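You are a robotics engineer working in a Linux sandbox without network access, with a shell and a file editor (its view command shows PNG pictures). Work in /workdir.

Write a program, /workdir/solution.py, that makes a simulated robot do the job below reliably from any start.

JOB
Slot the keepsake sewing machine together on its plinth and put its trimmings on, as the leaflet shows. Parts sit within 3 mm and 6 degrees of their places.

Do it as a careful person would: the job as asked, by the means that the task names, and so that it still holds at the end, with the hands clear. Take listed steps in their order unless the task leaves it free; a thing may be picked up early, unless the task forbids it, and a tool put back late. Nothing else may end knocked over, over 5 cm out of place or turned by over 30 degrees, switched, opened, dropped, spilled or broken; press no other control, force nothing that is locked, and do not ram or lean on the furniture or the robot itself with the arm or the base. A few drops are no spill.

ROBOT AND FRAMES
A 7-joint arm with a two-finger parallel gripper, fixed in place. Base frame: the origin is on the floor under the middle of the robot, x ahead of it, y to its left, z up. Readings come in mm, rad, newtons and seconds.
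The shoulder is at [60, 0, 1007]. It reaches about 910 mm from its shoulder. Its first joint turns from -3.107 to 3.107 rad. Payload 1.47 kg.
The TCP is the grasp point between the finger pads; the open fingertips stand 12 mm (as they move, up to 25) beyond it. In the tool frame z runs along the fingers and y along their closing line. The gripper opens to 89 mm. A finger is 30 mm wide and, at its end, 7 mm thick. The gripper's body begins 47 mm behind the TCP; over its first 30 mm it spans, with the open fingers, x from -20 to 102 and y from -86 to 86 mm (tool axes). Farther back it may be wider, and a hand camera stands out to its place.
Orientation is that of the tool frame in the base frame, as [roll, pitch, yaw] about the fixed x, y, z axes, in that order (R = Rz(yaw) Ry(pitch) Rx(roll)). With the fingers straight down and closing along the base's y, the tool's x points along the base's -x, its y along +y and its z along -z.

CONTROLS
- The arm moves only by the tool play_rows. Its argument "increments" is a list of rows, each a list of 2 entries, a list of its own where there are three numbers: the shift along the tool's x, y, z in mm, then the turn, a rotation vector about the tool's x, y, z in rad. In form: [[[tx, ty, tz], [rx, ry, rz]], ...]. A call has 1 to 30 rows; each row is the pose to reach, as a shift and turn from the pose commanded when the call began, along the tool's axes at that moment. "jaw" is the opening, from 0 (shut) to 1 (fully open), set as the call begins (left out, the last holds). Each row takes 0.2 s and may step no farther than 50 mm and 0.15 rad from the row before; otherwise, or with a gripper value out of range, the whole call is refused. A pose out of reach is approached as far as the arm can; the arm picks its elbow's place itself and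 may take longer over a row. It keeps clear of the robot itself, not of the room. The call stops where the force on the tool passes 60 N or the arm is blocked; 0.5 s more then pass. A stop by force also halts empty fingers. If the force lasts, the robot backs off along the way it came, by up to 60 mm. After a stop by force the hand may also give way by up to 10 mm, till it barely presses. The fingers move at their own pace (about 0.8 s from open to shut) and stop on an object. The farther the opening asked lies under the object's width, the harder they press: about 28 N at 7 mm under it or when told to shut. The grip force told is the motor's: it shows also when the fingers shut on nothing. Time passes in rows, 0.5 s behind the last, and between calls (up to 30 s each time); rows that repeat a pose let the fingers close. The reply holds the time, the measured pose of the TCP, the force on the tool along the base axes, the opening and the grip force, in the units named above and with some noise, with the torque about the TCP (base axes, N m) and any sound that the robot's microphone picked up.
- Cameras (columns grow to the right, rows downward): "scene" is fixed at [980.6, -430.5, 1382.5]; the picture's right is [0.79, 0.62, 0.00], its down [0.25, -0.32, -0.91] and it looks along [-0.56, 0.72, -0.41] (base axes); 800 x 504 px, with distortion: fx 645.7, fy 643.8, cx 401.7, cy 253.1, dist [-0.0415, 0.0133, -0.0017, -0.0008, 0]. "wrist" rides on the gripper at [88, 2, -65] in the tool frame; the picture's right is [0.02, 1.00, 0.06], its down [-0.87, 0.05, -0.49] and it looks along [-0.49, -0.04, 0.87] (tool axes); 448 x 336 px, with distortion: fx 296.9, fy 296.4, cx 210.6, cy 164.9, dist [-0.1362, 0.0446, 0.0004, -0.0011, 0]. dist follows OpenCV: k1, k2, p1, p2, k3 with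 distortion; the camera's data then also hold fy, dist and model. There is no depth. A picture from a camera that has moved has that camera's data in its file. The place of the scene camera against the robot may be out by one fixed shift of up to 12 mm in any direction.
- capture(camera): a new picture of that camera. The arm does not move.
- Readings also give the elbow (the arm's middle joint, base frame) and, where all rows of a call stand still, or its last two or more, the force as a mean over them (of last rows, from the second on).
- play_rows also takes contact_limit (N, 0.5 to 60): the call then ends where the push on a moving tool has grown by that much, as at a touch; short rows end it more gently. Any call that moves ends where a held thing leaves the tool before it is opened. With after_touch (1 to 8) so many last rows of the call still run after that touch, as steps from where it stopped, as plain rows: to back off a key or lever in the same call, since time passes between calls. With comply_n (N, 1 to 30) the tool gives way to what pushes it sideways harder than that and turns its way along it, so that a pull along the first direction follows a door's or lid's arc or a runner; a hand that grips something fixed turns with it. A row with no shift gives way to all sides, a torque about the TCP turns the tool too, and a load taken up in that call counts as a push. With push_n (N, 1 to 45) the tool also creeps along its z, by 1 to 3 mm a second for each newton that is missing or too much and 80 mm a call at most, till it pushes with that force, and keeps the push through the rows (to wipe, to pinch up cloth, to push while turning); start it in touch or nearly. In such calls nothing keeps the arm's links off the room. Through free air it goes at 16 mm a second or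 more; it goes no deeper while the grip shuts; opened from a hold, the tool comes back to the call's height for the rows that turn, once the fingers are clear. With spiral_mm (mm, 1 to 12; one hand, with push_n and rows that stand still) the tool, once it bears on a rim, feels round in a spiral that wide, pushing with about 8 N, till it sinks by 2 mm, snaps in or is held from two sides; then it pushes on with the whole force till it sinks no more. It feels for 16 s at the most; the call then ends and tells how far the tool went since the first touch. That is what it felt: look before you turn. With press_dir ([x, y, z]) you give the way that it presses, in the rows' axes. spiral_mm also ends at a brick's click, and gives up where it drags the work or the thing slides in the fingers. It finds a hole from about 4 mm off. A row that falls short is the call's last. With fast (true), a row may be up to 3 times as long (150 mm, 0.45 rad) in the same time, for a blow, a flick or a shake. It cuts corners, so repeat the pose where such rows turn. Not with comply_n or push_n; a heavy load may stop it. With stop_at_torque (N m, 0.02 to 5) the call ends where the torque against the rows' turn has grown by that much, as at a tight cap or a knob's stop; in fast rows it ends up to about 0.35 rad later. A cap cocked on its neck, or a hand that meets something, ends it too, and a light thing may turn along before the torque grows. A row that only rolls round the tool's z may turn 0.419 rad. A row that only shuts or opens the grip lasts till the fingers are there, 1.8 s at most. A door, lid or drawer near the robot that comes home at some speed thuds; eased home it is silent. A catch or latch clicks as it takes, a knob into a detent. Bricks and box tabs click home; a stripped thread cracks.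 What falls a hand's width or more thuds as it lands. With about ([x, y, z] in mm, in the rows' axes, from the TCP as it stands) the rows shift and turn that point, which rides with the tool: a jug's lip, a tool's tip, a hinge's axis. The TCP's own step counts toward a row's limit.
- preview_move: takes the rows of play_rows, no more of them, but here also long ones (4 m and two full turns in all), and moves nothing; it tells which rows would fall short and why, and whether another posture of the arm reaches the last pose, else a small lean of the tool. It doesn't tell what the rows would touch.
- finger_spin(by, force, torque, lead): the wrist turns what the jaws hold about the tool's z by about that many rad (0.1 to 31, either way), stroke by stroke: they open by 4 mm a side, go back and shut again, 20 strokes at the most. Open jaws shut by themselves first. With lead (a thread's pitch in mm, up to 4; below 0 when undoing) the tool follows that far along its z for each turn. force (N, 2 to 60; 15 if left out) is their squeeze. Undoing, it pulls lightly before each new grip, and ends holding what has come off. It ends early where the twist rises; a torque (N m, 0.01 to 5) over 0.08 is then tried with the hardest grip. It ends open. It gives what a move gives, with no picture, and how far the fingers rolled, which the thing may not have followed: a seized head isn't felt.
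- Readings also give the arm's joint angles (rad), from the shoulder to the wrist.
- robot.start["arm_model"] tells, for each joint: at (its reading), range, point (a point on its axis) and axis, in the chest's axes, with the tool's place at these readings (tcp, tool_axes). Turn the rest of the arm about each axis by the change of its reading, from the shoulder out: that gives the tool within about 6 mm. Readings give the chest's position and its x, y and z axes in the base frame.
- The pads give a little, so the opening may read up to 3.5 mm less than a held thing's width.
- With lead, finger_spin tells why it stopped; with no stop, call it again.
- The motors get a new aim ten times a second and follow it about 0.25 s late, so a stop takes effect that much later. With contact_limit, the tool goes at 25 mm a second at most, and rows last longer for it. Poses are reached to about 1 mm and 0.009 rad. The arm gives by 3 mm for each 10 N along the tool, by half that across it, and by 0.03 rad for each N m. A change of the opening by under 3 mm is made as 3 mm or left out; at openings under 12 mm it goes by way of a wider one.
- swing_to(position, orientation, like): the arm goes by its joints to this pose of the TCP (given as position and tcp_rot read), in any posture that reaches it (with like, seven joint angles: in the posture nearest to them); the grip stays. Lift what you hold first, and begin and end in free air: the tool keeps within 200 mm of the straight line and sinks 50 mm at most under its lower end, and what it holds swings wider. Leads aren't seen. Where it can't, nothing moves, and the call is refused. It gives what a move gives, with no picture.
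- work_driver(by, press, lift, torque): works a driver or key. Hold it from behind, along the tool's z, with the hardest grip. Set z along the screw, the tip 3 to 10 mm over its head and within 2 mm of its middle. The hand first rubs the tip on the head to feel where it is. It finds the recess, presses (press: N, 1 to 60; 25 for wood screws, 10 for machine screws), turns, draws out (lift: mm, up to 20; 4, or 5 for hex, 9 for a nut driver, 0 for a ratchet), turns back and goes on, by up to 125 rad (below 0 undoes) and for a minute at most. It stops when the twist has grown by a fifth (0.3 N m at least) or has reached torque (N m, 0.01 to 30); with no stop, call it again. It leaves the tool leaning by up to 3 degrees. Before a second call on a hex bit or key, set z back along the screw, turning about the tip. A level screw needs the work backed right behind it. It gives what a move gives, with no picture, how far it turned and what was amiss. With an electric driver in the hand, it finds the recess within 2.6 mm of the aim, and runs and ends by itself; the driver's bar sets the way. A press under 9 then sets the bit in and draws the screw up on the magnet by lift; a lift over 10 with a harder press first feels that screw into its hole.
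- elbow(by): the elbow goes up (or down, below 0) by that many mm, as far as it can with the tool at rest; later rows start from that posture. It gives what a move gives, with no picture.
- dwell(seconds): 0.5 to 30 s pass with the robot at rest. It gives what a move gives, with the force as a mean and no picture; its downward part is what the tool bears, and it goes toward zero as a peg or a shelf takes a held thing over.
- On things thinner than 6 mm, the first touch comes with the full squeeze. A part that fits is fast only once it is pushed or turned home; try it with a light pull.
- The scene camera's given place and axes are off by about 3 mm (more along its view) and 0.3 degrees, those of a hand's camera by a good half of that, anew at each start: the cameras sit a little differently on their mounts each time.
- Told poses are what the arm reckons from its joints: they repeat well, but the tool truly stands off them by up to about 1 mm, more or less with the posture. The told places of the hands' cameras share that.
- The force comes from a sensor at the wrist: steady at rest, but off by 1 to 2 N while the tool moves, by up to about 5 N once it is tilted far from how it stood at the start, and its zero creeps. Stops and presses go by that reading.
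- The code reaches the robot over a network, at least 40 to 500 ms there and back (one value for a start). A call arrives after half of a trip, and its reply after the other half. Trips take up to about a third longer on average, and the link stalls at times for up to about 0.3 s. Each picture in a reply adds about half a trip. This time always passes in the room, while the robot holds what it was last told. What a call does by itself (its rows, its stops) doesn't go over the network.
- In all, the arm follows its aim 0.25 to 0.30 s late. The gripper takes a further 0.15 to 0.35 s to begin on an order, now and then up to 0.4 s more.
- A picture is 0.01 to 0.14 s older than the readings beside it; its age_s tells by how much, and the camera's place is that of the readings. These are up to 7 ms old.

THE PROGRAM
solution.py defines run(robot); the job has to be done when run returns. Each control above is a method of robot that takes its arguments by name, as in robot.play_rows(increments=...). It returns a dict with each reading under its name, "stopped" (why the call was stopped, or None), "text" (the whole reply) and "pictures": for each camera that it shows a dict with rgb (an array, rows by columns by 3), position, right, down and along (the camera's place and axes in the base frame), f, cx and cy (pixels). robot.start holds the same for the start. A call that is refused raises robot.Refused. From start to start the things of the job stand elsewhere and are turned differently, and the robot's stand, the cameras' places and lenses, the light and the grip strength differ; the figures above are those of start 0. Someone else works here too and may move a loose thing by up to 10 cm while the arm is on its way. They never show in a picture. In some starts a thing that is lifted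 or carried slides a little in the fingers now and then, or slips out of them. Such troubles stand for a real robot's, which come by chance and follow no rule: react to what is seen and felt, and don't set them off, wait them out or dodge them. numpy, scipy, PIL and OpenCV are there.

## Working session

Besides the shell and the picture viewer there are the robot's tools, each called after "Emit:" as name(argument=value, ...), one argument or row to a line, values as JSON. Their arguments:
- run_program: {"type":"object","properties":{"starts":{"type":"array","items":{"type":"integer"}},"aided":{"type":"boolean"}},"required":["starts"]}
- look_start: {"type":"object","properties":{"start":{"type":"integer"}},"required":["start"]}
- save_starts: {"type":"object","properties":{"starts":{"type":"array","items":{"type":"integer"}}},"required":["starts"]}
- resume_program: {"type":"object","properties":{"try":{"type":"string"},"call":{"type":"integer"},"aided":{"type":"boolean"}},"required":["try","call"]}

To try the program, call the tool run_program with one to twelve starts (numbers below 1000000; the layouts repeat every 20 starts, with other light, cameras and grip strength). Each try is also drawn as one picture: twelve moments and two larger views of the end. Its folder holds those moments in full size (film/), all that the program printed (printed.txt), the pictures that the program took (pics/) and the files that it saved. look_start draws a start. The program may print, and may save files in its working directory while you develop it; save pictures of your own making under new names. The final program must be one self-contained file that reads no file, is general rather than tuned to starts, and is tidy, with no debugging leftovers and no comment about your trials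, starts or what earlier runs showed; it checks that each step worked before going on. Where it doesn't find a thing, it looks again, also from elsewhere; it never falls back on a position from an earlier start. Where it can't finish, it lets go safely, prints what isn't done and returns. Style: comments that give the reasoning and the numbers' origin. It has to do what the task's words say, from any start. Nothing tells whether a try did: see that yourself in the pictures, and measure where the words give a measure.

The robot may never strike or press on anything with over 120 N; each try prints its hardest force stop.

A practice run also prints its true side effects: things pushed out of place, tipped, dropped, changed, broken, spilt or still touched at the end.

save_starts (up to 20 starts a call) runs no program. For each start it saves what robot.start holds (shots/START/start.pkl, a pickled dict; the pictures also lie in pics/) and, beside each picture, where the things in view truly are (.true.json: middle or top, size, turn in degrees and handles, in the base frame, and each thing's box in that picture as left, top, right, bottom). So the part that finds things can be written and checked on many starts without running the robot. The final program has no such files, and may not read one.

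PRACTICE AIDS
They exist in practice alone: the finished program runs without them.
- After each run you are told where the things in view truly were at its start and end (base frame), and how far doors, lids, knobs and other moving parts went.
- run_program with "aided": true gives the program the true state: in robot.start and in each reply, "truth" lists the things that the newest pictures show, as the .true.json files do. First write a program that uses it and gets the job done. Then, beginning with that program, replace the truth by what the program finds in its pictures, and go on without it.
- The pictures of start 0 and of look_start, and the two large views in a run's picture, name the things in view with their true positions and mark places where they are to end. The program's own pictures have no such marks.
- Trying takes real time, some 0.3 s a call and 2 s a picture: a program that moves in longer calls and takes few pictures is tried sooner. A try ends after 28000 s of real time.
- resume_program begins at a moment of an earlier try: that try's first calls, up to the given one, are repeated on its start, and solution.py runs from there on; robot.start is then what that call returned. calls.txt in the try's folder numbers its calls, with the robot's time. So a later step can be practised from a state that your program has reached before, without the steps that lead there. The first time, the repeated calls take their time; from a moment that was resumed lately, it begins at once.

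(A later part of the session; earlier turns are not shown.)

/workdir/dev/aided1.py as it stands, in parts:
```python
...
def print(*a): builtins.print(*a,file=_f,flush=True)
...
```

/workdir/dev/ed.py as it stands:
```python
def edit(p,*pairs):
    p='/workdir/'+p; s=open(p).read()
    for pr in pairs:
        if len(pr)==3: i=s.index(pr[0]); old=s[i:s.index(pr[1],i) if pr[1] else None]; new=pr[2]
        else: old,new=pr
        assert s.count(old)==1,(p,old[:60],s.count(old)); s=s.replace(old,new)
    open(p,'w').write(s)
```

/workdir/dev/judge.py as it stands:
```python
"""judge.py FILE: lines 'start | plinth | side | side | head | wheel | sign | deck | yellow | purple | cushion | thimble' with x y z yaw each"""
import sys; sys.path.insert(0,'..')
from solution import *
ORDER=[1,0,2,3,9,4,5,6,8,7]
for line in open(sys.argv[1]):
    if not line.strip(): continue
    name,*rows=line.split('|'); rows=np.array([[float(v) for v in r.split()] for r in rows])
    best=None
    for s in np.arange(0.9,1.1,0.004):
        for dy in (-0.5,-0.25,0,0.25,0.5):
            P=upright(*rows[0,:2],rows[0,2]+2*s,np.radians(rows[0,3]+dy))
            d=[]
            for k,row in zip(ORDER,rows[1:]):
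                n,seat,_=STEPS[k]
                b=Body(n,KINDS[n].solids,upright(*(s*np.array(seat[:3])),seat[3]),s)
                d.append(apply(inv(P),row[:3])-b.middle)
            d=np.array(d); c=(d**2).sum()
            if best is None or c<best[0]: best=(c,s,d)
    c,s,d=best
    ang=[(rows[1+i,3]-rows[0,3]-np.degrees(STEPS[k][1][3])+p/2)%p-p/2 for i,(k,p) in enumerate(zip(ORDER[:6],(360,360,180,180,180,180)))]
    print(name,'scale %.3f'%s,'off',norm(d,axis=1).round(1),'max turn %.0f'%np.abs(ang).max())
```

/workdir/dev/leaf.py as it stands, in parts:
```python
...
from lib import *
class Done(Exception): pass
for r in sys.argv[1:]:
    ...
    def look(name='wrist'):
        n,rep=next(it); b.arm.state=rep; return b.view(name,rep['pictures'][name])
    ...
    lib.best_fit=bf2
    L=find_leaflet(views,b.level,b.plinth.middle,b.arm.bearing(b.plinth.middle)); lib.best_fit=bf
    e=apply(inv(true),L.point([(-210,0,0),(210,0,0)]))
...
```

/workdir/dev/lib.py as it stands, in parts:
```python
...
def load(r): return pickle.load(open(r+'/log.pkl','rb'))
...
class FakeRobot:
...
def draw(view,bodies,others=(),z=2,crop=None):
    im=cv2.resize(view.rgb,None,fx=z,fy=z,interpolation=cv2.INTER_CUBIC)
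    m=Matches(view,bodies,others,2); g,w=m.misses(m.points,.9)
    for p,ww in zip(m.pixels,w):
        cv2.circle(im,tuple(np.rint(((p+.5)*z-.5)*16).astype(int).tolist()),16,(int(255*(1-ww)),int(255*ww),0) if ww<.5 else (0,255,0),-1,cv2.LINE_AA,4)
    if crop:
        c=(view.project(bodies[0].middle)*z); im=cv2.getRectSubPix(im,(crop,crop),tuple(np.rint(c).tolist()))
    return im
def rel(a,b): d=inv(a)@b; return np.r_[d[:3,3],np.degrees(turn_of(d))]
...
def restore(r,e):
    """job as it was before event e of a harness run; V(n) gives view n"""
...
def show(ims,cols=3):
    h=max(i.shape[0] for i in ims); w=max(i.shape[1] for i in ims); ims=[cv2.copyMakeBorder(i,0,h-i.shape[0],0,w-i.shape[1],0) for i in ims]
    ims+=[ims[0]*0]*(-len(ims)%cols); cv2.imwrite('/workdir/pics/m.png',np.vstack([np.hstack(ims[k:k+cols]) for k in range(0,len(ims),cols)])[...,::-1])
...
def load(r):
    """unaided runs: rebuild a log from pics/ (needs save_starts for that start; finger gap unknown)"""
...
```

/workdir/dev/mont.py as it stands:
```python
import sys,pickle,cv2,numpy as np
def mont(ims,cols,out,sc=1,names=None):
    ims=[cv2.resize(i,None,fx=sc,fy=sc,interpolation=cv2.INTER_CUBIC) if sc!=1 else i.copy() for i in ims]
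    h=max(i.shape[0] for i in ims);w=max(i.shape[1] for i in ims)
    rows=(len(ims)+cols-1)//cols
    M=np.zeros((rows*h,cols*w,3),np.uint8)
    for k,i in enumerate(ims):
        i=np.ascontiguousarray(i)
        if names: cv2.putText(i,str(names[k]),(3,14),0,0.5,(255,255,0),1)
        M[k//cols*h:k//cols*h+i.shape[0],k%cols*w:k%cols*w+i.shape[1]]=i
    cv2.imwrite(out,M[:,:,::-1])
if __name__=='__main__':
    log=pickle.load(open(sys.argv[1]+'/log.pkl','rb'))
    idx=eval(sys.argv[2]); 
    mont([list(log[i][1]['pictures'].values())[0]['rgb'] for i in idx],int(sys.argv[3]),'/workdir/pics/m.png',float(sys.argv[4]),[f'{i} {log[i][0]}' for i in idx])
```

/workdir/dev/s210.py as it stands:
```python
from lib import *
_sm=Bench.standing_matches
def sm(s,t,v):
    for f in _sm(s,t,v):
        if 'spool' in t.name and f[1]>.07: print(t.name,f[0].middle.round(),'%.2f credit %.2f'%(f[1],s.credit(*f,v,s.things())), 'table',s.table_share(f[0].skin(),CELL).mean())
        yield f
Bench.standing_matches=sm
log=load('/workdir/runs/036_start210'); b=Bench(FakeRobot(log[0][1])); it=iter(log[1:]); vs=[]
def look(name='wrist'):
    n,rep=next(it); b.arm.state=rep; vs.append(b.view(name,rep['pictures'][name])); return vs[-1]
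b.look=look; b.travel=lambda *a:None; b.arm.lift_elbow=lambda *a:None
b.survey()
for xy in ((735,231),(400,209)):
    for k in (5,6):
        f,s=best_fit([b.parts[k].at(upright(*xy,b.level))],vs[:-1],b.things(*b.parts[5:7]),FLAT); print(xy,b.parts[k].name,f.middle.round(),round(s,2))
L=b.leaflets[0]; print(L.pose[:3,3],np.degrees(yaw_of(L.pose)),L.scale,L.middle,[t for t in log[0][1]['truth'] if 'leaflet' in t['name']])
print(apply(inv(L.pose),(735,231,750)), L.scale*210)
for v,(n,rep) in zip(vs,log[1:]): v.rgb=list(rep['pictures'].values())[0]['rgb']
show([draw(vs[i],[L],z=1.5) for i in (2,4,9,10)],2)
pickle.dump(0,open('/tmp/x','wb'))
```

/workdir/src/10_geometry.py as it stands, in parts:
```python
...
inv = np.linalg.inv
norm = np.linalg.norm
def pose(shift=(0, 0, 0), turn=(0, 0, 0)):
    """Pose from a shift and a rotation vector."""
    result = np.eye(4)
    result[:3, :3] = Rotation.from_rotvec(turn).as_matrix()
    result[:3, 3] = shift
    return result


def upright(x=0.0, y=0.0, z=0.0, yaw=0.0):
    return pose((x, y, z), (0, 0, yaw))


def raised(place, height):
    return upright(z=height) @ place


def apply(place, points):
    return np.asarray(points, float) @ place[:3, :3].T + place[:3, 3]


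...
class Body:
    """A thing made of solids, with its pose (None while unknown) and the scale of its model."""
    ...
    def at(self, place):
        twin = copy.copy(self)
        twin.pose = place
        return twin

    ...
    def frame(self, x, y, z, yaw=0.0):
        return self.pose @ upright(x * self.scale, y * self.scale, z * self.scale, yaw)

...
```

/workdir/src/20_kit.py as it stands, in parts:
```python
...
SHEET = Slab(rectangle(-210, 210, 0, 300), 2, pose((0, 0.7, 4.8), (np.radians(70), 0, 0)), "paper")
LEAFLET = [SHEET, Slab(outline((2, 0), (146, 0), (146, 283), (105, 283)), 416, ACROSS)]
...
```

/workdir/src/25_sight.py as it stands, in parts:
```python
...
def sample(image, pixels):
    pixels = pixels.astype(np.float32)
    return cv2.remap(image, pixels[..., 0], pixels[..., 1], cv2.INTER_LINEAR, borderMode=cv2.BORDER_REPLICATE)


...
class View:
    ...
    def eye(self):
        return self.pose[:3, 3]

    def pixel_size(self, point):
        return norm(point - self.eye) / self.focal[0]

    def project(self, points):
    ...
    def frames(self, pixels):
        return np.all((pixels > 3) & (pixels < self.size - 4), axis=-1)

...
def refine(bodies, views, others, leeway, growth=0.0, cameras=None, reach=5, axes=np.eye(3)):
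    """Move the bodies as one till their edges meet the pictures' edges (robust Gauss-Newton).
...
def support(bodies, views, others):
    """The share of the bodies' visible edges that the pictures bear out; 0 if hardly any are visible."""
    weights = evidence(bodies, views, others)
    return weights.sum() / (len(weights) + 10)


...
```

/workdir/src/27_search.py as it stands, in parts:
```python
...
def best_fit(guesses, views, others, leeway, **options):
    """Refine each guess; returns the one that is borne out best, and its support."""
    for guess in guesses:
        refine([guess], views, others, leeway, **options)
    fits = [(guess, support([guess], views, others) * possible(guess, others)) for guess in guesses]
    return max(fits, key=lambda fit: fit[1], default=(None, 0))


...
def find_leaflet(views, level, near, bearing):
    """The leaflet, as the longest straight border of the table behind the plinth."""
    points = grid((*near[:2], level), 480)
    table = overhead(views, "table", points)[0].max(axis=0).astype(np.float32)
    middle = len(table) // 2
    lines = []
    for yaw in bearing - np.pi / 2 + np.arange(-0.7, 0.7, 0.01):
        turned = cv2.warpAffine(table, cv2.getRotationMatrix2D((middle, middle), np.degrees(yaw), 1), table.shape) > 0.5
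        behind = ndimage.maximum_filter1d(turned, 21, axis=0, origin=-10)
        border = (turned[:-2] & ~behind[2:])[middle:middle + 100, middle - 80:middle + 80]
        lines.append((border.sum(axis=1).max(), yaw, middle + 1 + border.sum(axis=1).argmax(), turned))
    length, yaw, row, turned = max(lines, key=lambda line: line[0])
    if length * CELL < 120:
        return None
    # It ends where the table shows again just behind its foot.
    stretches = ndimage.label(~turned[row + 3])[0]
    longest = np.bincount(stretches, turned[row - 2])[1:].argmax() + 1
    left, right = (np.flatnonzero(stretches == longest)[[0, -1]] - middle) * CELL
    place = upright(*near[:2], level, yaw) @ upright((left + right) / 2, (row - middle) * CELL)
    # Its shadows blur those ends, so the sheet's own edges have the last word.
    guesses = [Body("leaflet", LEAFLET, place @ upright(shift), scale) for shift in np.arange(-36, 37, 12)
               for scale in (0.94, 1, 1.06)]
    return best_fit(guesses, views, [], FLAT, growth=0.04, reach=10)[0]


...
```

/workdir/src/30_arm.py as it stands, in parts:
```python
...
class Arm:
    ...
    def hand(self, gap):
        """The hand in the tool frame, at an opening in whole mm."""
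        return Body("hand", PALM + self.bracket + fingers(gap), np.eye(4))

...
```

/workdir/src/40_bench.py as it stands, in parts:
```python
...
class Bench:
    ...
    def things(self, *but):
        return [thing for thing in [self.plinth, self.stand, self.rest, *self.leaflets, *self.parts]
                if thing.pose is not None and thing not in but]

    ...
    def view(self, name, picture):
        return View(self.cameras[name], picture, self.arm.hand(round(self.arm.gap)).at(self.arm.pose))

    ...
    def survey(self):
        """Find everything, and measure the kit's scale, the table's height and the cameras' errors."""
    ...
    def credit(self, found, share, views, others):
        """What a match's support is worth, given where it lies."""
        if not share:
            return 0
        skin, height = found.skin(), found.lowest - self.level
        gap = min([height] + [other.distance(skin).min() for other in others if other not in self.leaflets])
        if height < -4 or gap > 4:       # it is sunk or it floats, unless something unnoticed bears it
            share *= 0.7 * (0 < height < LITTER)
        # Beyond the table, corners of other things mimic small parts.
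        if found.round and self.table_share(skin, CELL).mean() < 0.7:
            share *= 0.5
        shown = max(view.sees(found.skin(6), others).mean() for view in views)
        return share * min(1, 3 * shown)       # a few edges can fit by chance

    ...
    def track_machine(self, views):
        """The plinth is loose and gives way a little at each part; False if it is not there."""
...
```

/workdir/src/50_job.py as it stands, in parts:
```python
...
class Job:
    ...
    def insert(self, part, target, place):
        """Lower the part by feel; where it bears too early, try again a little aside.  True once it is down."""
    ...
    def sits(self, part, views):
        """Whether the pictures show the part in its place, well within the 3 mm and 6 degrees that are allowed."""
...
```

```bash
cd /workdir/dev && cat > /tmp/e.py <<'EOF'
from ed import edit
edit('src/27_search.py',
('''    # Its shadows blur those ends, so the sheet's own edges have the last word.
    guesses = [Body("leaflet", LEAFLET, place @ upright(shift), scale) for shift in np.arange(-36, 37, 12)
''','''    # Shadows and things beside it lengthen that stretch, so the sheet's own edges have the last word.
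    spare = max(36, (right - left) / 2 - 190)
    guesses = [Body("leaflet", LEAFLET, place @ upright(shift), scale) for shift in np.arange(-spare, spare + 6, 12)
'''))
EOF
cp /tmp/e.py e_.py && python3 e_.py && python3 leaf.py 036_start210 032_start137 035_start205 032_start120
```

```text
036_start210 w 411 left 11 right 44 foot [1. 0.] [(33, 105, 0.67)] 3s
032_start137 w 422 left 10 right 49 foot [ 1. -1.] [(38, 110, 0.58)] 3s
035_start205 w 410 left 1 right 2 foot [-0.  1.] [(-35, 37, 0.66)] 3s
032_start120 w 434 left -0 right -0 foot [ 1. -0.] [(-44, 28, 0.84)] 3s
```

```bash
cd /workdir/dev && cat > rival.py <<'EOF'
"""support of the right and of the other spool's model, at survey and at pick"""
from lib import *
for r in sys.argv[1:]:
    r=os.path.basename(r); evs=pickle.load(open('/workdir/runs/%s/events.pkl'%r,'rb')); out=[]
    for e,ev in enumerate(evs):
        if ev['tag']=='track' and ev['args'][0] in (5,6) and len(ev['args'][1])<4:
            job,b,V,ev,log=restore(r,e+1); k=ev0=evs[e]['args'][0]; p,q=b.parts[k],b.parts[11-k]
            for vs in ([V(n) for n in evs[e]['args'][1]],[V(n) for n in range(1,13)]):
                out.append('%s %.2f/%.2f'%(p.name[0],support([p],vs,b.things(p,q)),support([q.at(p.pose)],vs,b.things(p,q))))
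    print(r,*out,flush=True)
EOF
(python3 rival.py ../runs/034_* > /tmp/l1.txt 2>&1 &  python3 rival.py ../runs/032_* ../runs/033_*  > /tmp/l2.txt 2>&1; wait); cat /tmp/l1.txt /tmp/l2.txt
```

```text
034_start121 y 0.06/0.03 y 0.14/0.09 p 0.07/0.10 p 0.11/0.15
034_start132 y 0.06/0.04 y 0.10/0.06 p 0.04/0.07 p 0.06/0.09
034_start133 y 0.04/0.03 y 0.10/0.07 p 0.03/0.07 p 0.03/0.07
034_start134 y 0.06/0.05 y 0.09/0.06 p 0.03/0.05 p 0.11/0.16
Traceback (most recent call last):
  File "/workdir/dev/rival.py", line 9, in <module>
    out.append('%s %.2f/%.2f'%(p.name[0],support([p],vs,b.things(p,q)),support([q.at(p.pose)],vs,b.things(p,q))))
                                         ~~~~~~~^^^^^^^^^^^^^^^^^^^^^^
  File "/workdir/src/25_sight.py", line 215, in support
    weights = evidence(bodies, views, others)
  File "/workdir/src/25_sight.py", line 208, in evidence
    matches = [Matches(view, bodies, others, 2) for view in views]
               ~~~~~~~^^^^^^^^^^^^^^^^^^^^^^^^^
  File "/workdir/src/25_sight.py", line 135, in __init__
    points, along, colours = view.edges(bodies, 3)
                             ~~~~~~~~~~^^^^^^^^^^^
  File "/workdir/src/25_sight.py", line 112, in edges
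    step = 2 ** (round(2 * np.log2(spacing * self.pixel_size(body.middle))) / 2)
                                                             ^^^^^^^^^^^
  File "/workdir/src/10_geometry.py", line 300, in middle
    return self.point((self.low + self.high) / 2)
           ~~~~~~~~~~^^^^^^^^^^^^^^^^^^^^^^^^^^^^
  File "/workdir/src/10_geometry.py", line 293, in point
    return apply(self.pose, self.scale * np.asarray(model_points, float))
  File "/workdir/src/10_geometry.py", line 43, in apply
    return np.asarray(points, float) @ place[:3, :3].T + place[:3, 3]
                                       ~~~~~^^^^^^^^
TypeError: 'NoneType' object is not subscriptable
032_start120 y 0.08/0.05 y 0.07/0.05 p 0.02/0.05 p 0.04/0.08
032_start122
032_start125 y 0.08/0.05 y 0.08/0.05 p 0.03/0.06 p 0.06/0.09
032_start136 y 0.09/0.06 y 0.11/0.08 p 0.04/0.07 p 0.06/0.10
032_start137 y 0.08/0.06 y 0.11/0.08 p 0.02/0.04 p 0.08/0.11
Traceback (most recent call last):
  File "/workdir/dev/rival.py", line 9, in <module>
    out.append('%s %.2f/%.2f'%(p.name[0],support([p],vs,b.things(p,q)),support([q.at(p.pose)],vs,b.things(p,q))))
                                         ~~~~~~~^^^^^^^^^^^^^^^^^^^^^^
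  File "/workdir/src/25_sight.py", line 215, in support
    weights = evidence(bodies, views, others)
  File "/workdir/src/25_sight.py", line 208, in evidence
    matches = [Matches(view, bodies, others, 2) for view in views]
               ~~~~~~~^^^^^^^^^^^^^^^^^^^^^^^^^
  File "/workdir/src/25_sight.py", line 135, in __init__
    points, along, colours = view.edges(bodies, 3)
                             ~~~~~~~~~~^^^^^^^^^^^
  File "/workdir/src/25_sight.py", line 112, in edges
    step = 2 ** (round(2 * np.log2(spacing * self.pixel_size(body.middle))) / 2)
                                                             ^^^^^^^^^^^
  File "/workdir/src/10_geometry.py", line 300, in middle
    return self.point((self.low + self.high) / 2)
           ~~~~~~~~~~^^^^^^^^^^^^^^^^^^^^^^^^^^^^
  File "/workdir/src/10_geometry.py", line 293, in point
    return apply(self.pose, self.scale * np.asarray(model_points, float))
  File "/workdir/src/10_geometry.py", line 43, in apply
    return np.asarray(points, float) @ place[:3, :3].T + place[:3, 3]
                                       ~~~~~^^^^^^^^
TypeError: 'NoneType' object is not subscriptable
```

```bash
cd /workdir/dev && sed -i 's/job,b,V,ev,log=restore(r,e+1); k=ev0=evs\[e\]\[.args.\]\[0\]; p,q=b.parts\[k\],b.parts\[11-k\]/job,b,V,ev,log=restore(r,e); k=ev["args"][0]; p,q=b.parts[k],b.parts[11-k]; b.track(p,[V(n) for n in ev["args"][1]])/' rival.py && (python3 rival.py ../runs/034_* ../runs/032_* ../runs/033_* > /tmp/l1.txt 2>&1 & 
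sed 's/^    L=find_leaflet/    import inspect; src=open("\/workdir\/src\/27_search.py").read(); src=src[src.index("def find_leaflet"):src.index("def paper_tint")].replace("    place = upright","    print(left,right); IM.append(np.dstack([turned*255]*3).astype(np.uint8)); IM[-1][row+3,stretches==longest]=(255,0,0)\\n    place = upright"); lib.IM=IM; exec(src,vars(lib)); find_leaflet=lib.find_leaflet\n    L=find_leaflet/; s/^class Done/IM=[]\nclass Done/' leaf.py > leaf2.py; echo 'show([cv2.resize(i,None,fx=2,fy=2,interpolation=0) for i in IM],2)' >> leaf2.py; python3 leaf2.py 036_start210 032_start137; wait); cat /tmp/l1.txt
```

```text
-123.0 144.0
036_start210 w 411 left 11 right 44 foot [1. 0.] [(33, 105, 0.67)] 3s
-219.0 51.0
032_start137 w 422 left 10 right 49 foot [ 1. -1.] [(38, 110, 0.58)] 3s
034_start121 y 0.59/0.38 y 0.56/0.36 p 0.56/0.45 p 0.50/0.43
034_start132 y 0.55/0.37 y 0.49/0.35 p 0.51/0.35 p 0.43/0.33
034_start133 y 0.56/0.37 y 0.42/0.29 p 0.57/0.43 p 0.38/0.27
034_start134 y 0.56/0.37 y 0.41/0.28 p 0.56/0.40 p 0.44/0.34
034_start135 y 0.62/0.42 y 0.60/0.43 p 0.57/0.44 p 0.46/0.36 p 0.51/0.34 p 0.00/0.00
034_start138 y 0.55/0.38 y 0.51/0.41 p 0.56/0.40 p 0.50/0.40
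034_start144 y 0.58/0.37 y 0.52/0.36 p 0.51/0.39 p 0.35/0.27
034_start145 y 0.59/0.39 y 0.51/0.34 p 0.57/0.42 p 0.29/0.22
032_start120 y 0.53/0.35 y 0.45/0.32 p 0.53/0.37 p 0.46/0.34
032_start122
032_start125 y 0.61/0.40 y 0.59/0.39 p 0.57/0.41 p 0.40/0.28
032_start136 y 0.63/0.41 y 0.57/0.40 p 0.55/0.40 p 0.41/0.33
032_start137 y 0.58/0.41 y 0.44/0.34 p 0.55/0.40 p 0.42/0.34
032_start139 y 0.55/0.37 y 0.38/0.29 y 0.36/0.19 y 0.01/0.01 p 0.53/0.39 p 0.46/0.36
032_start146 y 0.61/0.38 y 0.51/0.34 p 0.57/0.43 p 0.42/0.32
032_start148 y 0.58/0.36 y 0.50/0.35 p 0.54/0.40 p 0.38/0.33
033_start123 y 0.59/0.37 y 0.59/0.38 p 0.57/0.44 p 0.53/0.43
033_start124
033_start127 y 0.60/0.39 y 0.51/0.35 p 0.56/0.40 p 0.41/0.31
033_start129 y 0.59/0.38 y 0.54/0.34 p 0.59/0.46 p 0.45/0.33
033_start130 y 0.57/0.37 y 0.29/0.14 p 0.57/0.44 p 0.40/0.29
033_start131 y 0.57/0.35 y 0.55/0.35 p 0.52/0.40 p 0.47/0.36
033_start142 y 0.59/0.37 y 0.56/0.39 p 0.57/0.43 p 0.51/0.44
033_start166 y 0.59/0.36 y 0.57/0.37 p 0.58/0.45 p 0.41/0.28
```

View /workdir/pics/m.png

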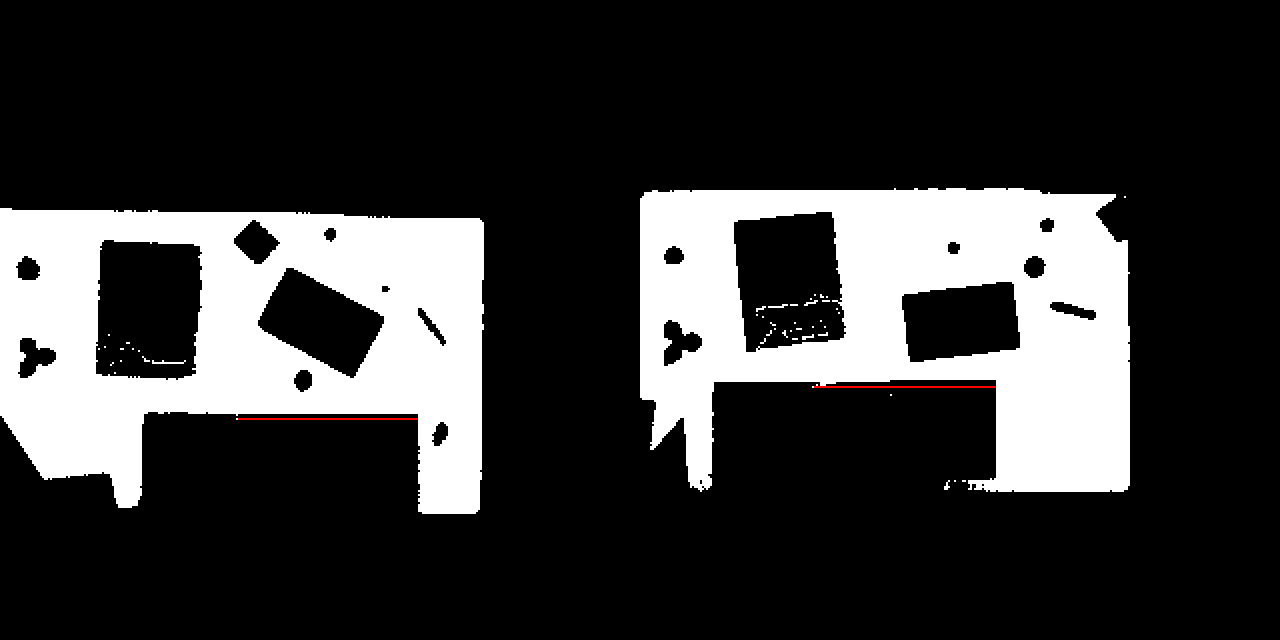

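```bash
cd /workdir/dev && cat > e_.py <<'EOF'
from ed import edit
edit('src/27_search.py',
('''    stretches = ndimage.label(~turned[row + 3])[0]
''','''    stretches = ndimage.label(turned[row + 3:row + 12].mean(axis=0) < 0.3)[0]
'''),
('''    # Shadows and things beside it lengthen that stretch, so the sheet's own edges have the last word.
    spare = max(36, (right - left) / 2 - 190)
''','''    # Shadows and specks can falsify either end, so the sheet's own edges have the last word.
    spare = abs((right - left) / 2 - SHEET.high[0]) + 30
'''))
edit('src/40_bench.py',
('''        if not share:
            return 0
        skin, height''','''        # The round parts share many edges, the spools all but their thread's: the one that fits best is the one.
        rivals = [part.at(found.pose) for part in self.parts if share and found.round and part.round]
        if not share or any(support([rival], views, others) > share + 0.01 for rival in rivals):
            return 0
        skin, height'''))
EOF
python3 e_.py && (python3 leaf.py 036_start210 035_start205 ../runs/034_* ../runs/033_* ../runs/032_* > /tmp/l1.txt 2>&1 & python3 s210.py | head -8; wait); cut -c1-75 /tmp/l1.txt
```

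```text
spool deck [204. 613. 759.] 0.08 credit 0.08 table 1.0
spool deck [349. 308. 751.] 0.66 credit 0.66 table 1.0
yellow spool [736. 231. 751.] 0.43 credit 0.43 table 1.0
purple spool [240. 740. 751.] 0.09 credit 0.09 table 1.0
purple spool [400. 209. 751.] 0.45 credit 0.45 table 1.0
(735, 231) yellow spool [736. 231. 751.] 0.43
(735, 231) purple spool [736. 232. 751.] 0.31
(400, 209) yellow spool [400. 209. 751.] 0.34
036_start210 w 411 left 0 right 1 foot [1. 0.] [(-37, 35, 0.87)] 3s
035_start205 w 410 left 1 right 2 foot [-0.  1.] [(-38, 34, 0.66)] 3s
034_start121 w 451 left -0 right 0 foot [-1.  2.] [(-44, 40, 0.89)] 3s
034_start132 w 450 left 0 right 1 foot [-2.  2.] [(-45, 39, 0.8)] 4s
034_start133 w 395 left -0 right 0 foot [ 0. -0.] [(-125, 43, 0.82)] 6s
034_start134 w 447 left 0 right 1 foot [ 3. -1.] [(-43, 41, 0.89)] 3s
034_start135 w 400 left 0 right 1 foot [-0.  1.] [(-39, 45, 0.8)] 3s
034_start138 w 427 left -0 right -0 foot [ 1. -0.] [(-38, 34, 0.85)] 3s
034_start144 w 390 left -1 right 1 foot [ 2. -0.] [(-46, 38, 0.87)] 4s
034_start145 w 410 left -0 right 1 foot [-1.  2.] [(-35, 37, 0.87)] 3s
033_start123 w 448 left 60 right -1 foot [ 0. -2.] [(-43, 41, 0.83)] 3s
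033_start124 w 390 left -1 right 1 foot [2. 0.] [(-45, 39, 0.89)] 4s
033_start127 w 419 left -1 right -0 foot [-0. -1.] [(-32, 28, 0.87)] 3s
033_start129 w 427 left -1 right 1 foot [ 1. -0.] [(-34, 26, 0.86)] 3s
033_start130 w 411 left 0 right 0 foot [1. 0.] [(-36, 36, 0.79)] 3s
033_start131 w 432 left 0 right 0 foot [-1.  2.] [(-35, 37, 0.78)] 3s
033_start142 w 433 left 1 right 2 foot [-1. -0.] [(-35, 37, 0.9)] 3s
033_start166 w 424 left 1 right 2 foot [-2.  1.] [(-30, 30, 0.85)] 3s
032_start120 w 434 left -0 right -0 foot [ 1. -0.] [(-38, 34, 0.84)] 3s
032_start122 w 433 left -1 right -0 foot [-0.  1.] [(-37, 35, 0.89)] 3s
032_start125 w 410 left -1 right 0 foot [-1.  2.] [(-36, 36, 0.88)] 3s
032_start136 w 400 left -1 right -0 foot [ 1. -1.] [(-40, 32, 0.82)] 3s
032_start137 w 422 left -1 right -1 foot [ 1. -1.] [(-31, 29, 0.8)] 3s
032_start139 w 414 left -1 right 0 foot [-2.  3.] [(-35, 37, 0.81)] 3s
032_start146 w 424 left 1 right 2 foot [-1.  2.] [(-28, 32, 0.84)] 3s
032_start148 w 418 left -0 right 1 foot [-0.  3.] [(-46, 26, 0.81)] 3s
```

```bash
cd /workdir/dev && awk '{if($2-p>20)print; p=$2}' ../runs/036_start211/calls.txt | head -40 | tr '\n' ';'; python3 - <<'EOF'
import sys; sys.path.insert(0,'/workdir/dev')
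from lib import *
log=load('/workdir/runs/036_start211'); print(len(log))
idx=range(len(log)-12,len(log))
mont([cv2.resize(list(log[i][1]['pictures'].values())[0]['rgb'],(448,336)) for i in idx],4,'/workdir/pics/m.png',0.9,[log[i][0] for i in idx])
EOF
```

```text
43 109.2 s capture;73 173.8 s play_rows;420 736.6 s play_rows;489 876.3 s play_rows;562 1021.8 s play_rows;636 1169.4 s play_rows;708 1310.3 s play_rows;780 1449.8 s play_rows;853 1591.3 s play_rows;925 1732.0 s play_rows;998 1877.0 s play_rows;1069 2020.3 s play_rows;1139 2157.8 s play_rows;1210 2299.7 s play_rows;352
```

View /workdir/pics/m.png

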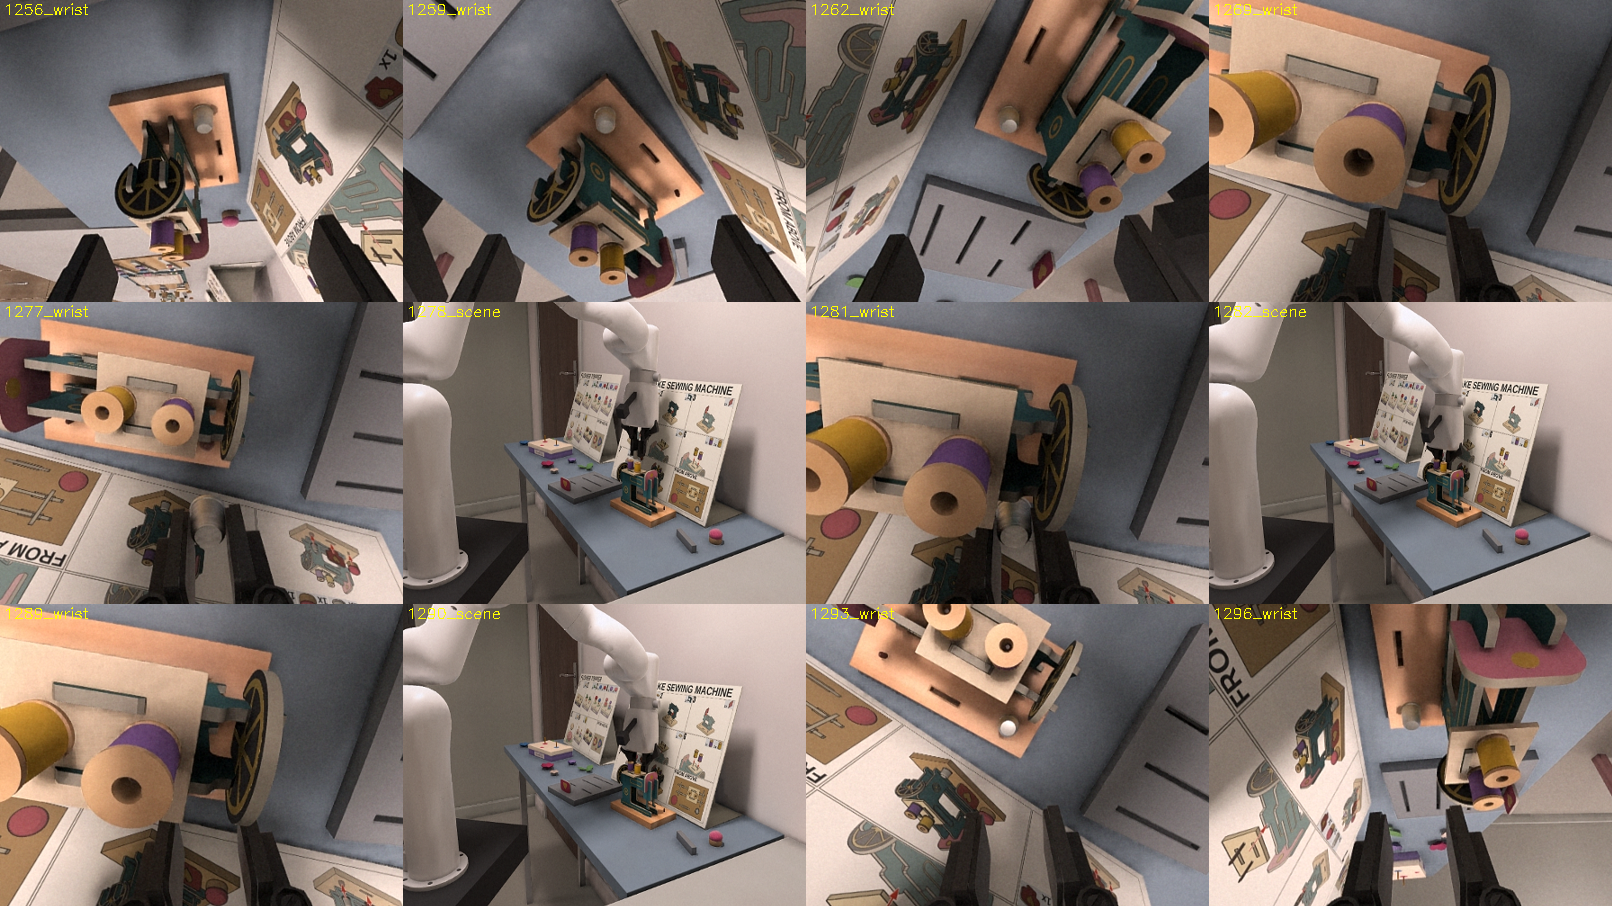

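```bash
cd /workdir/dev && cat > e_.py <<'EOF'
from ed import edit
edit('src/27_search.py',
('''    spare = abs((right - left) / 2 - SHEET.high[0]) + 30
    guesses = [Body("leaflet", LEAFLET, place @ upright(shift), scale) for shift in np.arange(-spare, spare + 6, 12)
''','''    steps = 3 + int(abs((right - left) / 2 - SHEET.high[0]) / 12)
    guesses = [Body("leaflet", LEAFLET, place @ upright(12 * step), scale) for step in range(-steps, steps + 1)
'''))
EOF
python3 e_.py; (python3 leaf.py 036_start210 035_start205 ../runs/034_* ../runs/033_* ../runs/032_* > /tmp/l1.txt 2>&1 &
cat >> lib.py <<'EOF'
def surveyed(r):
    """replay the survey of any run (cached); returns job, bench, V, log"""
    log=load('/workdir/runs/'+r); job=Job(FakeRobot(log[0][1])); b=job.bench; c='/tmp/surv_%s.pkl'%r
    def V(n,gap=None):
        rep=dict(log[n][1] if isinstance(n,int) else dict(log)[n])
        if gap is not None: rep['finger_gap']=gap
        b.arm.state=rep; k=list(rep['pictures'])[0]; v=b.view(k,rep['pictures'][k]); v.rgb=rep['pictures'][k]['rgb']; v.rep=rep; return v
    T=[b.plinth,b.stand,b.rest]+b.parts
    if not os.path.exists(c):
        it=itertools.count(1); b.look=lambda name='wrist':V(next(it)); b.travel=lambda *a:None; b.look_round=lambda t,n,d=0:[b.look() for _ in range(n)]
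        b.survey(); pickle.dump(([(t.pose,t.scale) for t in T],b.level,b.bare,[(l.pose,l.scale) for l in b.leaflets],{n:(x.fix,x.paper) for n,x in b.cameras.items()}),open(c,'wb'))
    ps,b.level,b.bare,ls,cs=pickle.load(open(c,'rb')); b.leaflets=[Body('leaflet',LEAFLET,*l) for l in ls]
    for t,p in zip(T,ps): t.pose,t.scale=p
    for n,x in b.cameras.items(): x.fix,x.paper=cs[n]
    return job,b,V,log
def build(b,x,y,deg,n):
    b.plinth.pose=upright(x,y,b.plinth.pose[2,3],np.radians(deg)); b.machine=[b.plinth]+b.parts[:n]
    for p in b.parts[:n]: p.pose=b.plinth.frame(*p.seat)
EOF
cat > s211.py <<'EOF'
import lib
from lib import *
job,b,V,log=surveyed('036_start211'); build(b,450,334,139,7); p=b.parts[7]; p.pose=b.plinth.frame(*p.seat)
bf=lib.best_fit
def bf2(*a,**k): r=bf(*a,**k); F[:]=r; return r
F=[]; lib.best_fit=bf2; ims=[]
for names,gap in ((('1256_wrist','1259_wrist','1262_wrist'),89),(('1293_wrist','1296_wrist'),27)):
    vs=[V(n,gap) for n in names]; r=job.sits(p,vs); print(r,F[1],rel(b.plinth.frame(*p.seat),F[0].pose),[support([F[0]],[v],b.things(p)).round(2) for v in vs])
    ims+=[draw(v,[F[0]],b.things(p),z=6,crop=300) for v in vs]
    for v in vs: print(sample(v.tint,v.project(F[0].middle)[None,None])[0,0]-v.camera.paper)
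show(ims,5)
EOF
python3 s211.py; wait); awk '{if($5>3||$5<-3||$7>3||$7<-3)print}' /tmp/l1.txt; wc -l /tmp/l1.txt
```

```text
True 0.3918661505164242 [ 0.58  0.62  0.21 -0.64 -0.41 -0.  ] [np.float64(0.34), np.float64(0.37), np.float64(0.36)]
[ 0.02 -0.04]
[ 0.01 -0.04]
[ 0.01 -0.03]
True 0.38778618416744925 [-0.62 -0.38 -0.24 -0.7   1.04  0.01] [np.float64(0.39), np.float64(0.33)]
[-0.02  0.02]
[ 0.08 -0.13]
26 /tmp/l1.txt
```

View /workdir/pics/m.png

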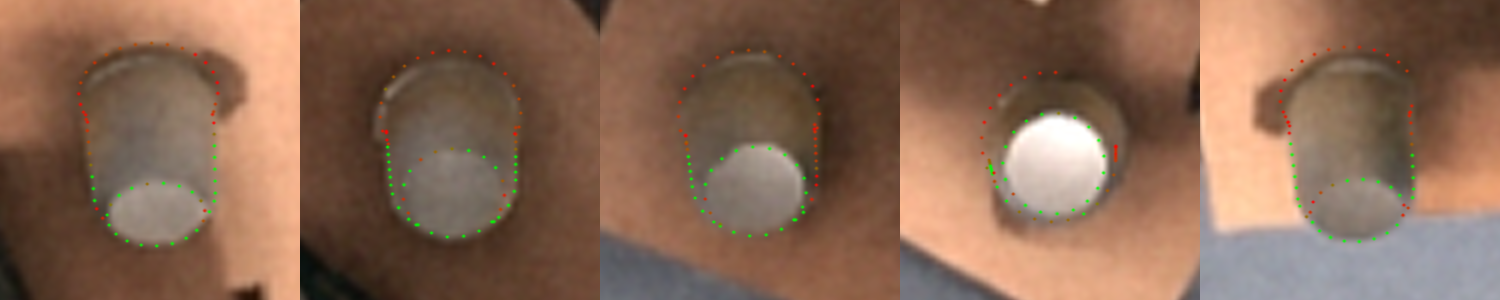

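```bash
cd /workdir/dev && awk '{if($2-p>15)print; p=$2}' ../runs/036_start214/calls.txt | head -12 | tr '\n' ';'; python3 - <<'EOF'
import sys; sys.path.insert(0,'/workdir/dev')
from lib import *
log=load('/workdir/runs/036_start214'); print(len(log))
idx=[i for i in range(45,400) if 'wrist' in log[i][0]][:48]
mont([cv2.resize(list(log[i][1]['pictures'].values())[0]['rgb'],(448,336)) for i in idx],8,'/workdir/pics/m.png',0.48,[log[i][0] for i in idx])
EOF
```

```text
39 100.7 s capture;439 722.1 s play_rows;448 767.0 s play_rows;509 889.0 s play_rows;518 933.9 s play_rows;1145 1825.2 s play_rows;1248 2003.4 s play_rows;1435 2361.8 s play_rows;581
```

View /workdir/pics/m.png

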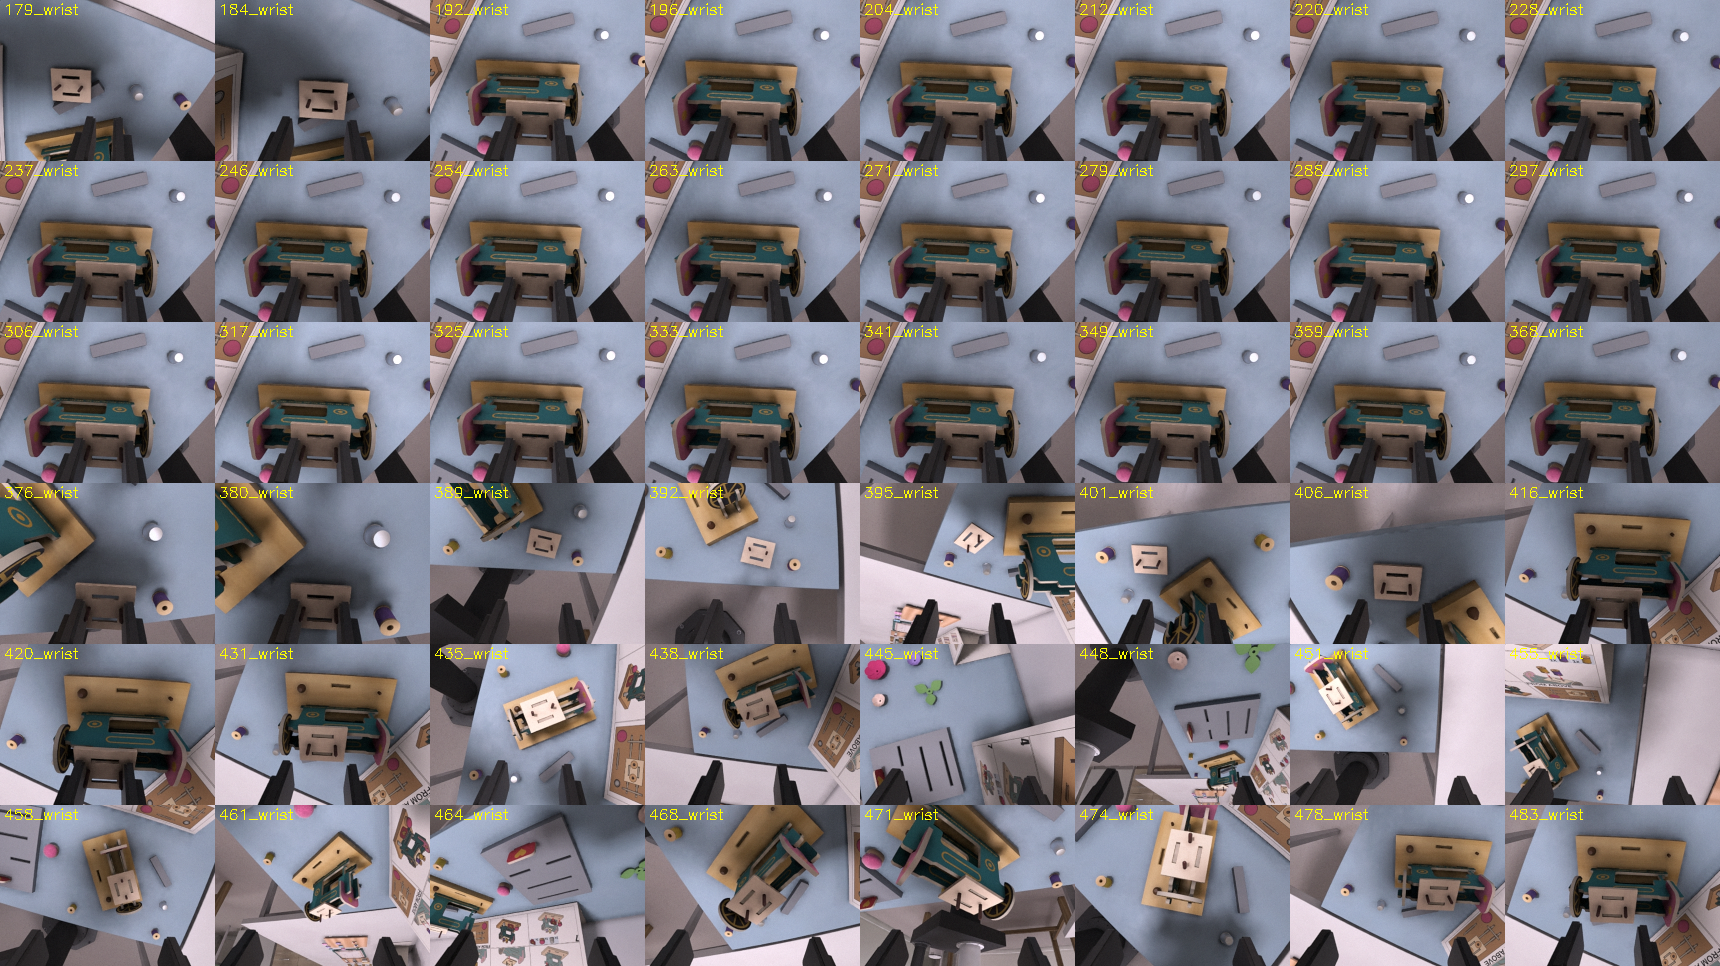

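```bash
cd /workdir/dev && cat > s214.py <<'EOF'
import lib
from lib import *
job,b,V,log=surveyed('036_start214'); build(b,491,361,-93,4); p=b.parts[4]
print(b.plinth.scale,b.level,{n:rel(np.eye(4),c.fix) for n,c in b.cameras.items()},[(t['name'],t['size'],t['foot_top_z']) for t in log[0][1]['truth'] if 'plinth' in t['name'] or 'deck' in t['name']])
ims=[]
for n in (196,204,212,220,228,237,246,368,420):
    vs=[V('%d_wrist'%n,31),V('%d_scene'%(n+1),31)]; ok=b.track_machine(vs[:1]); hand=b.arm.pose
    seat=b.plinth.frame(*p.seat); g=[p.at(raised(seat,hand[2,3]-seat[2,3]-dz)) for dz in range(24,40,2)]
    f,s=best_fit(g,vs,b.things(p),(3,3,3,.1,.1,.1))
    pl=b.plinth.at(b.plinth.pose); refine([pl],vs[:1],b.things(b.plinth,p)+[f],(3,3,.05,0,0,.02))
    print(n,ok,'%.2f'%s,'deck-seat',rel(seat,f.pose),'tcp',apply(inv(seat),hand[:3,3]),'plinth',b.plinth.pose[:3,3],rel(b.plinth.pose,pl.pose)[:2])
    if n in (196,368,420): ims+=[draw(vs[0],[f]+b.machine,z=3,crop=500),draw(vs[1],[f]+b.machine,z=6,crop=500)]
show(ims[::2]+ims[1::2],3)
EOF
python3 s214.py
```

```text
0.9687049875254209 743.605006956323 {'scene': array([ 3.46, -1.51, -5.13,  0.03, -0.01, -0.07]), 'wrist': array([ 1.17, -0.2 ,  5.24,  0.03,  0.2 , -0.01])} [('slotted plinth', [165.0, 97.0, 27.0], [745.0, 772.0]), ('spool deck', [52.0, 45.0, 21.0], [745.0, 781.0])]
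196 True 0.45 deck-seat [-0.03 -0.9  11.13 -5.34 -3.2   1.85] tcp [-0.04 -3.8  48.64] plinth [488.59 360.59 759.18] [-0.07 -0.02]
204 True 0.45 deck-seat [-0.2   0.65 12.56 -0.27 -0.76  0.87] tcp [-0.04 -2.36 48.22] plinth [488.55 360.84 759.41] [0.16 0.05]
212 True 0.48 deck-seat [ 0.33 -0.77 10.93 -5.57 -1.3   1.  ] tcp [ 0.39 -3.82 47.93] plinth [488.74 360.98 759.26] [0.1 0. ]
220 True 0.47 deck-seat [-1.75 -0.23 11.11 -5.37 -1.91  1.31] tcp [-1.8  -3.32 48.07] plinth [488.79 360.52 759.32] [-0.17  0.05]
228 True 0.45 deck-seat [ 1.18  1.07 12.93 -0.03 -0.61  1.28] tcp [ 1.44 -2.12 48.35] plinth [488.8  361.45 759.3 ] [0.16 0.01]
237 True 0.48 deck-seat [-0.55 -1.1  10.62 -5.53 -1.73  1.04] tcp [-0.61 -4.2  47.62] plinth [488.73 361.23 759.35] [-0.21 -0.01]
246 True 0.47 deck-seat [-0.75 -0.12 11.83 -5.53 -1.85  1.35] tcp [-0.92 -3.14 48.82] plinth [488.85 361.54 759.4 ] [0.01 0.15]
368 True 0.48 deck-seat [ 2.28 -2.5  12.04 -5.68 -1.87  0.71] tcp [ 2.22 -5.8  48.63] plinth [489.   359.16 759.43] [ 0.26 -0.19]
420 True 0.47 deck-seat [-0.21  2.29 11.42  1.56  0.63  0.35] tcp [-0.43  0.22 45.31] plinth [489.98 359.44 759.61] [ 0.23 -0.41]
```

View /workdir/pics/m.png

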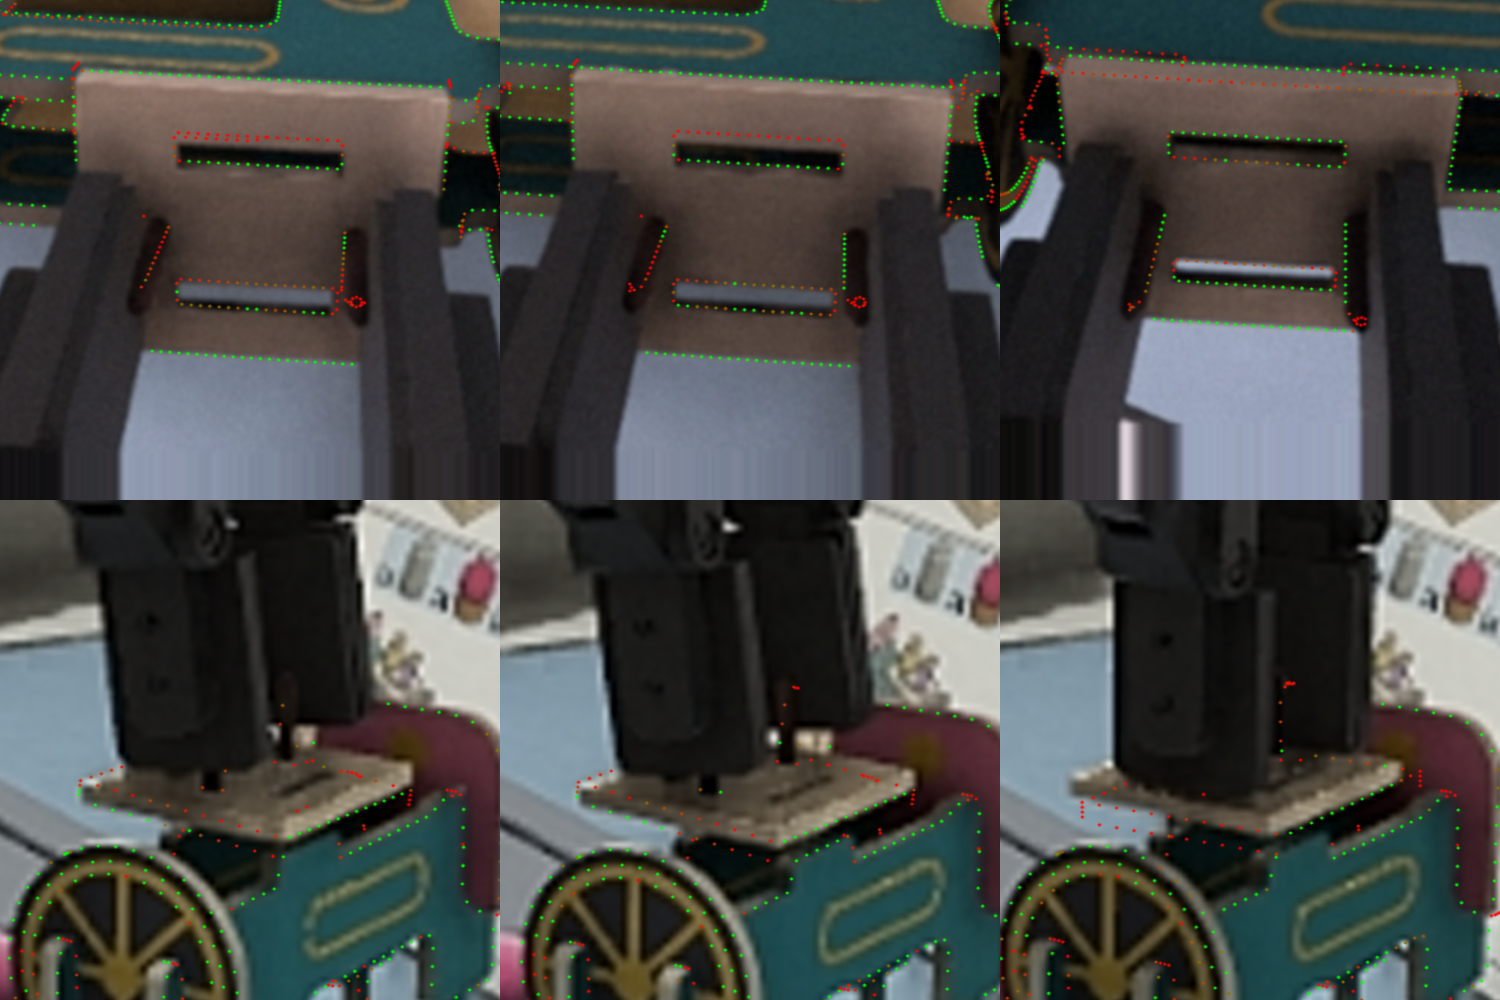

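```bash
cd /workdir/dev && python3 - <<'EOF'
import sys; sys.path.insert(0,'/workdir/dev')
from lib import *
job,b,V,log=surveyed('036_start214'); build(b,490,359,-93,5); c=b.parts[4].middle
names=[n for n,_ in log[1:] if 430<int(n.split('_')[0])<640]
ims=[];nn=[]
for n in names:
    v=V(n); at=v.project(c)
    if v.frames(at) and (norm(v.eye-c)<260 or 'scene' in n):
        w=int(90/v.pixel_size(c)); ims.append(cv2.resize(cv2.getRectSubPix(v.rgb,(w,w),tuple(at.tolist())),(210,210),interpolation=cv2.INTER_CUBIC)); nn.append(n)
mont(ims[:40],8,'/workdir/pics/m.png',1,nn)
EOF
```

```text
(no output)
```

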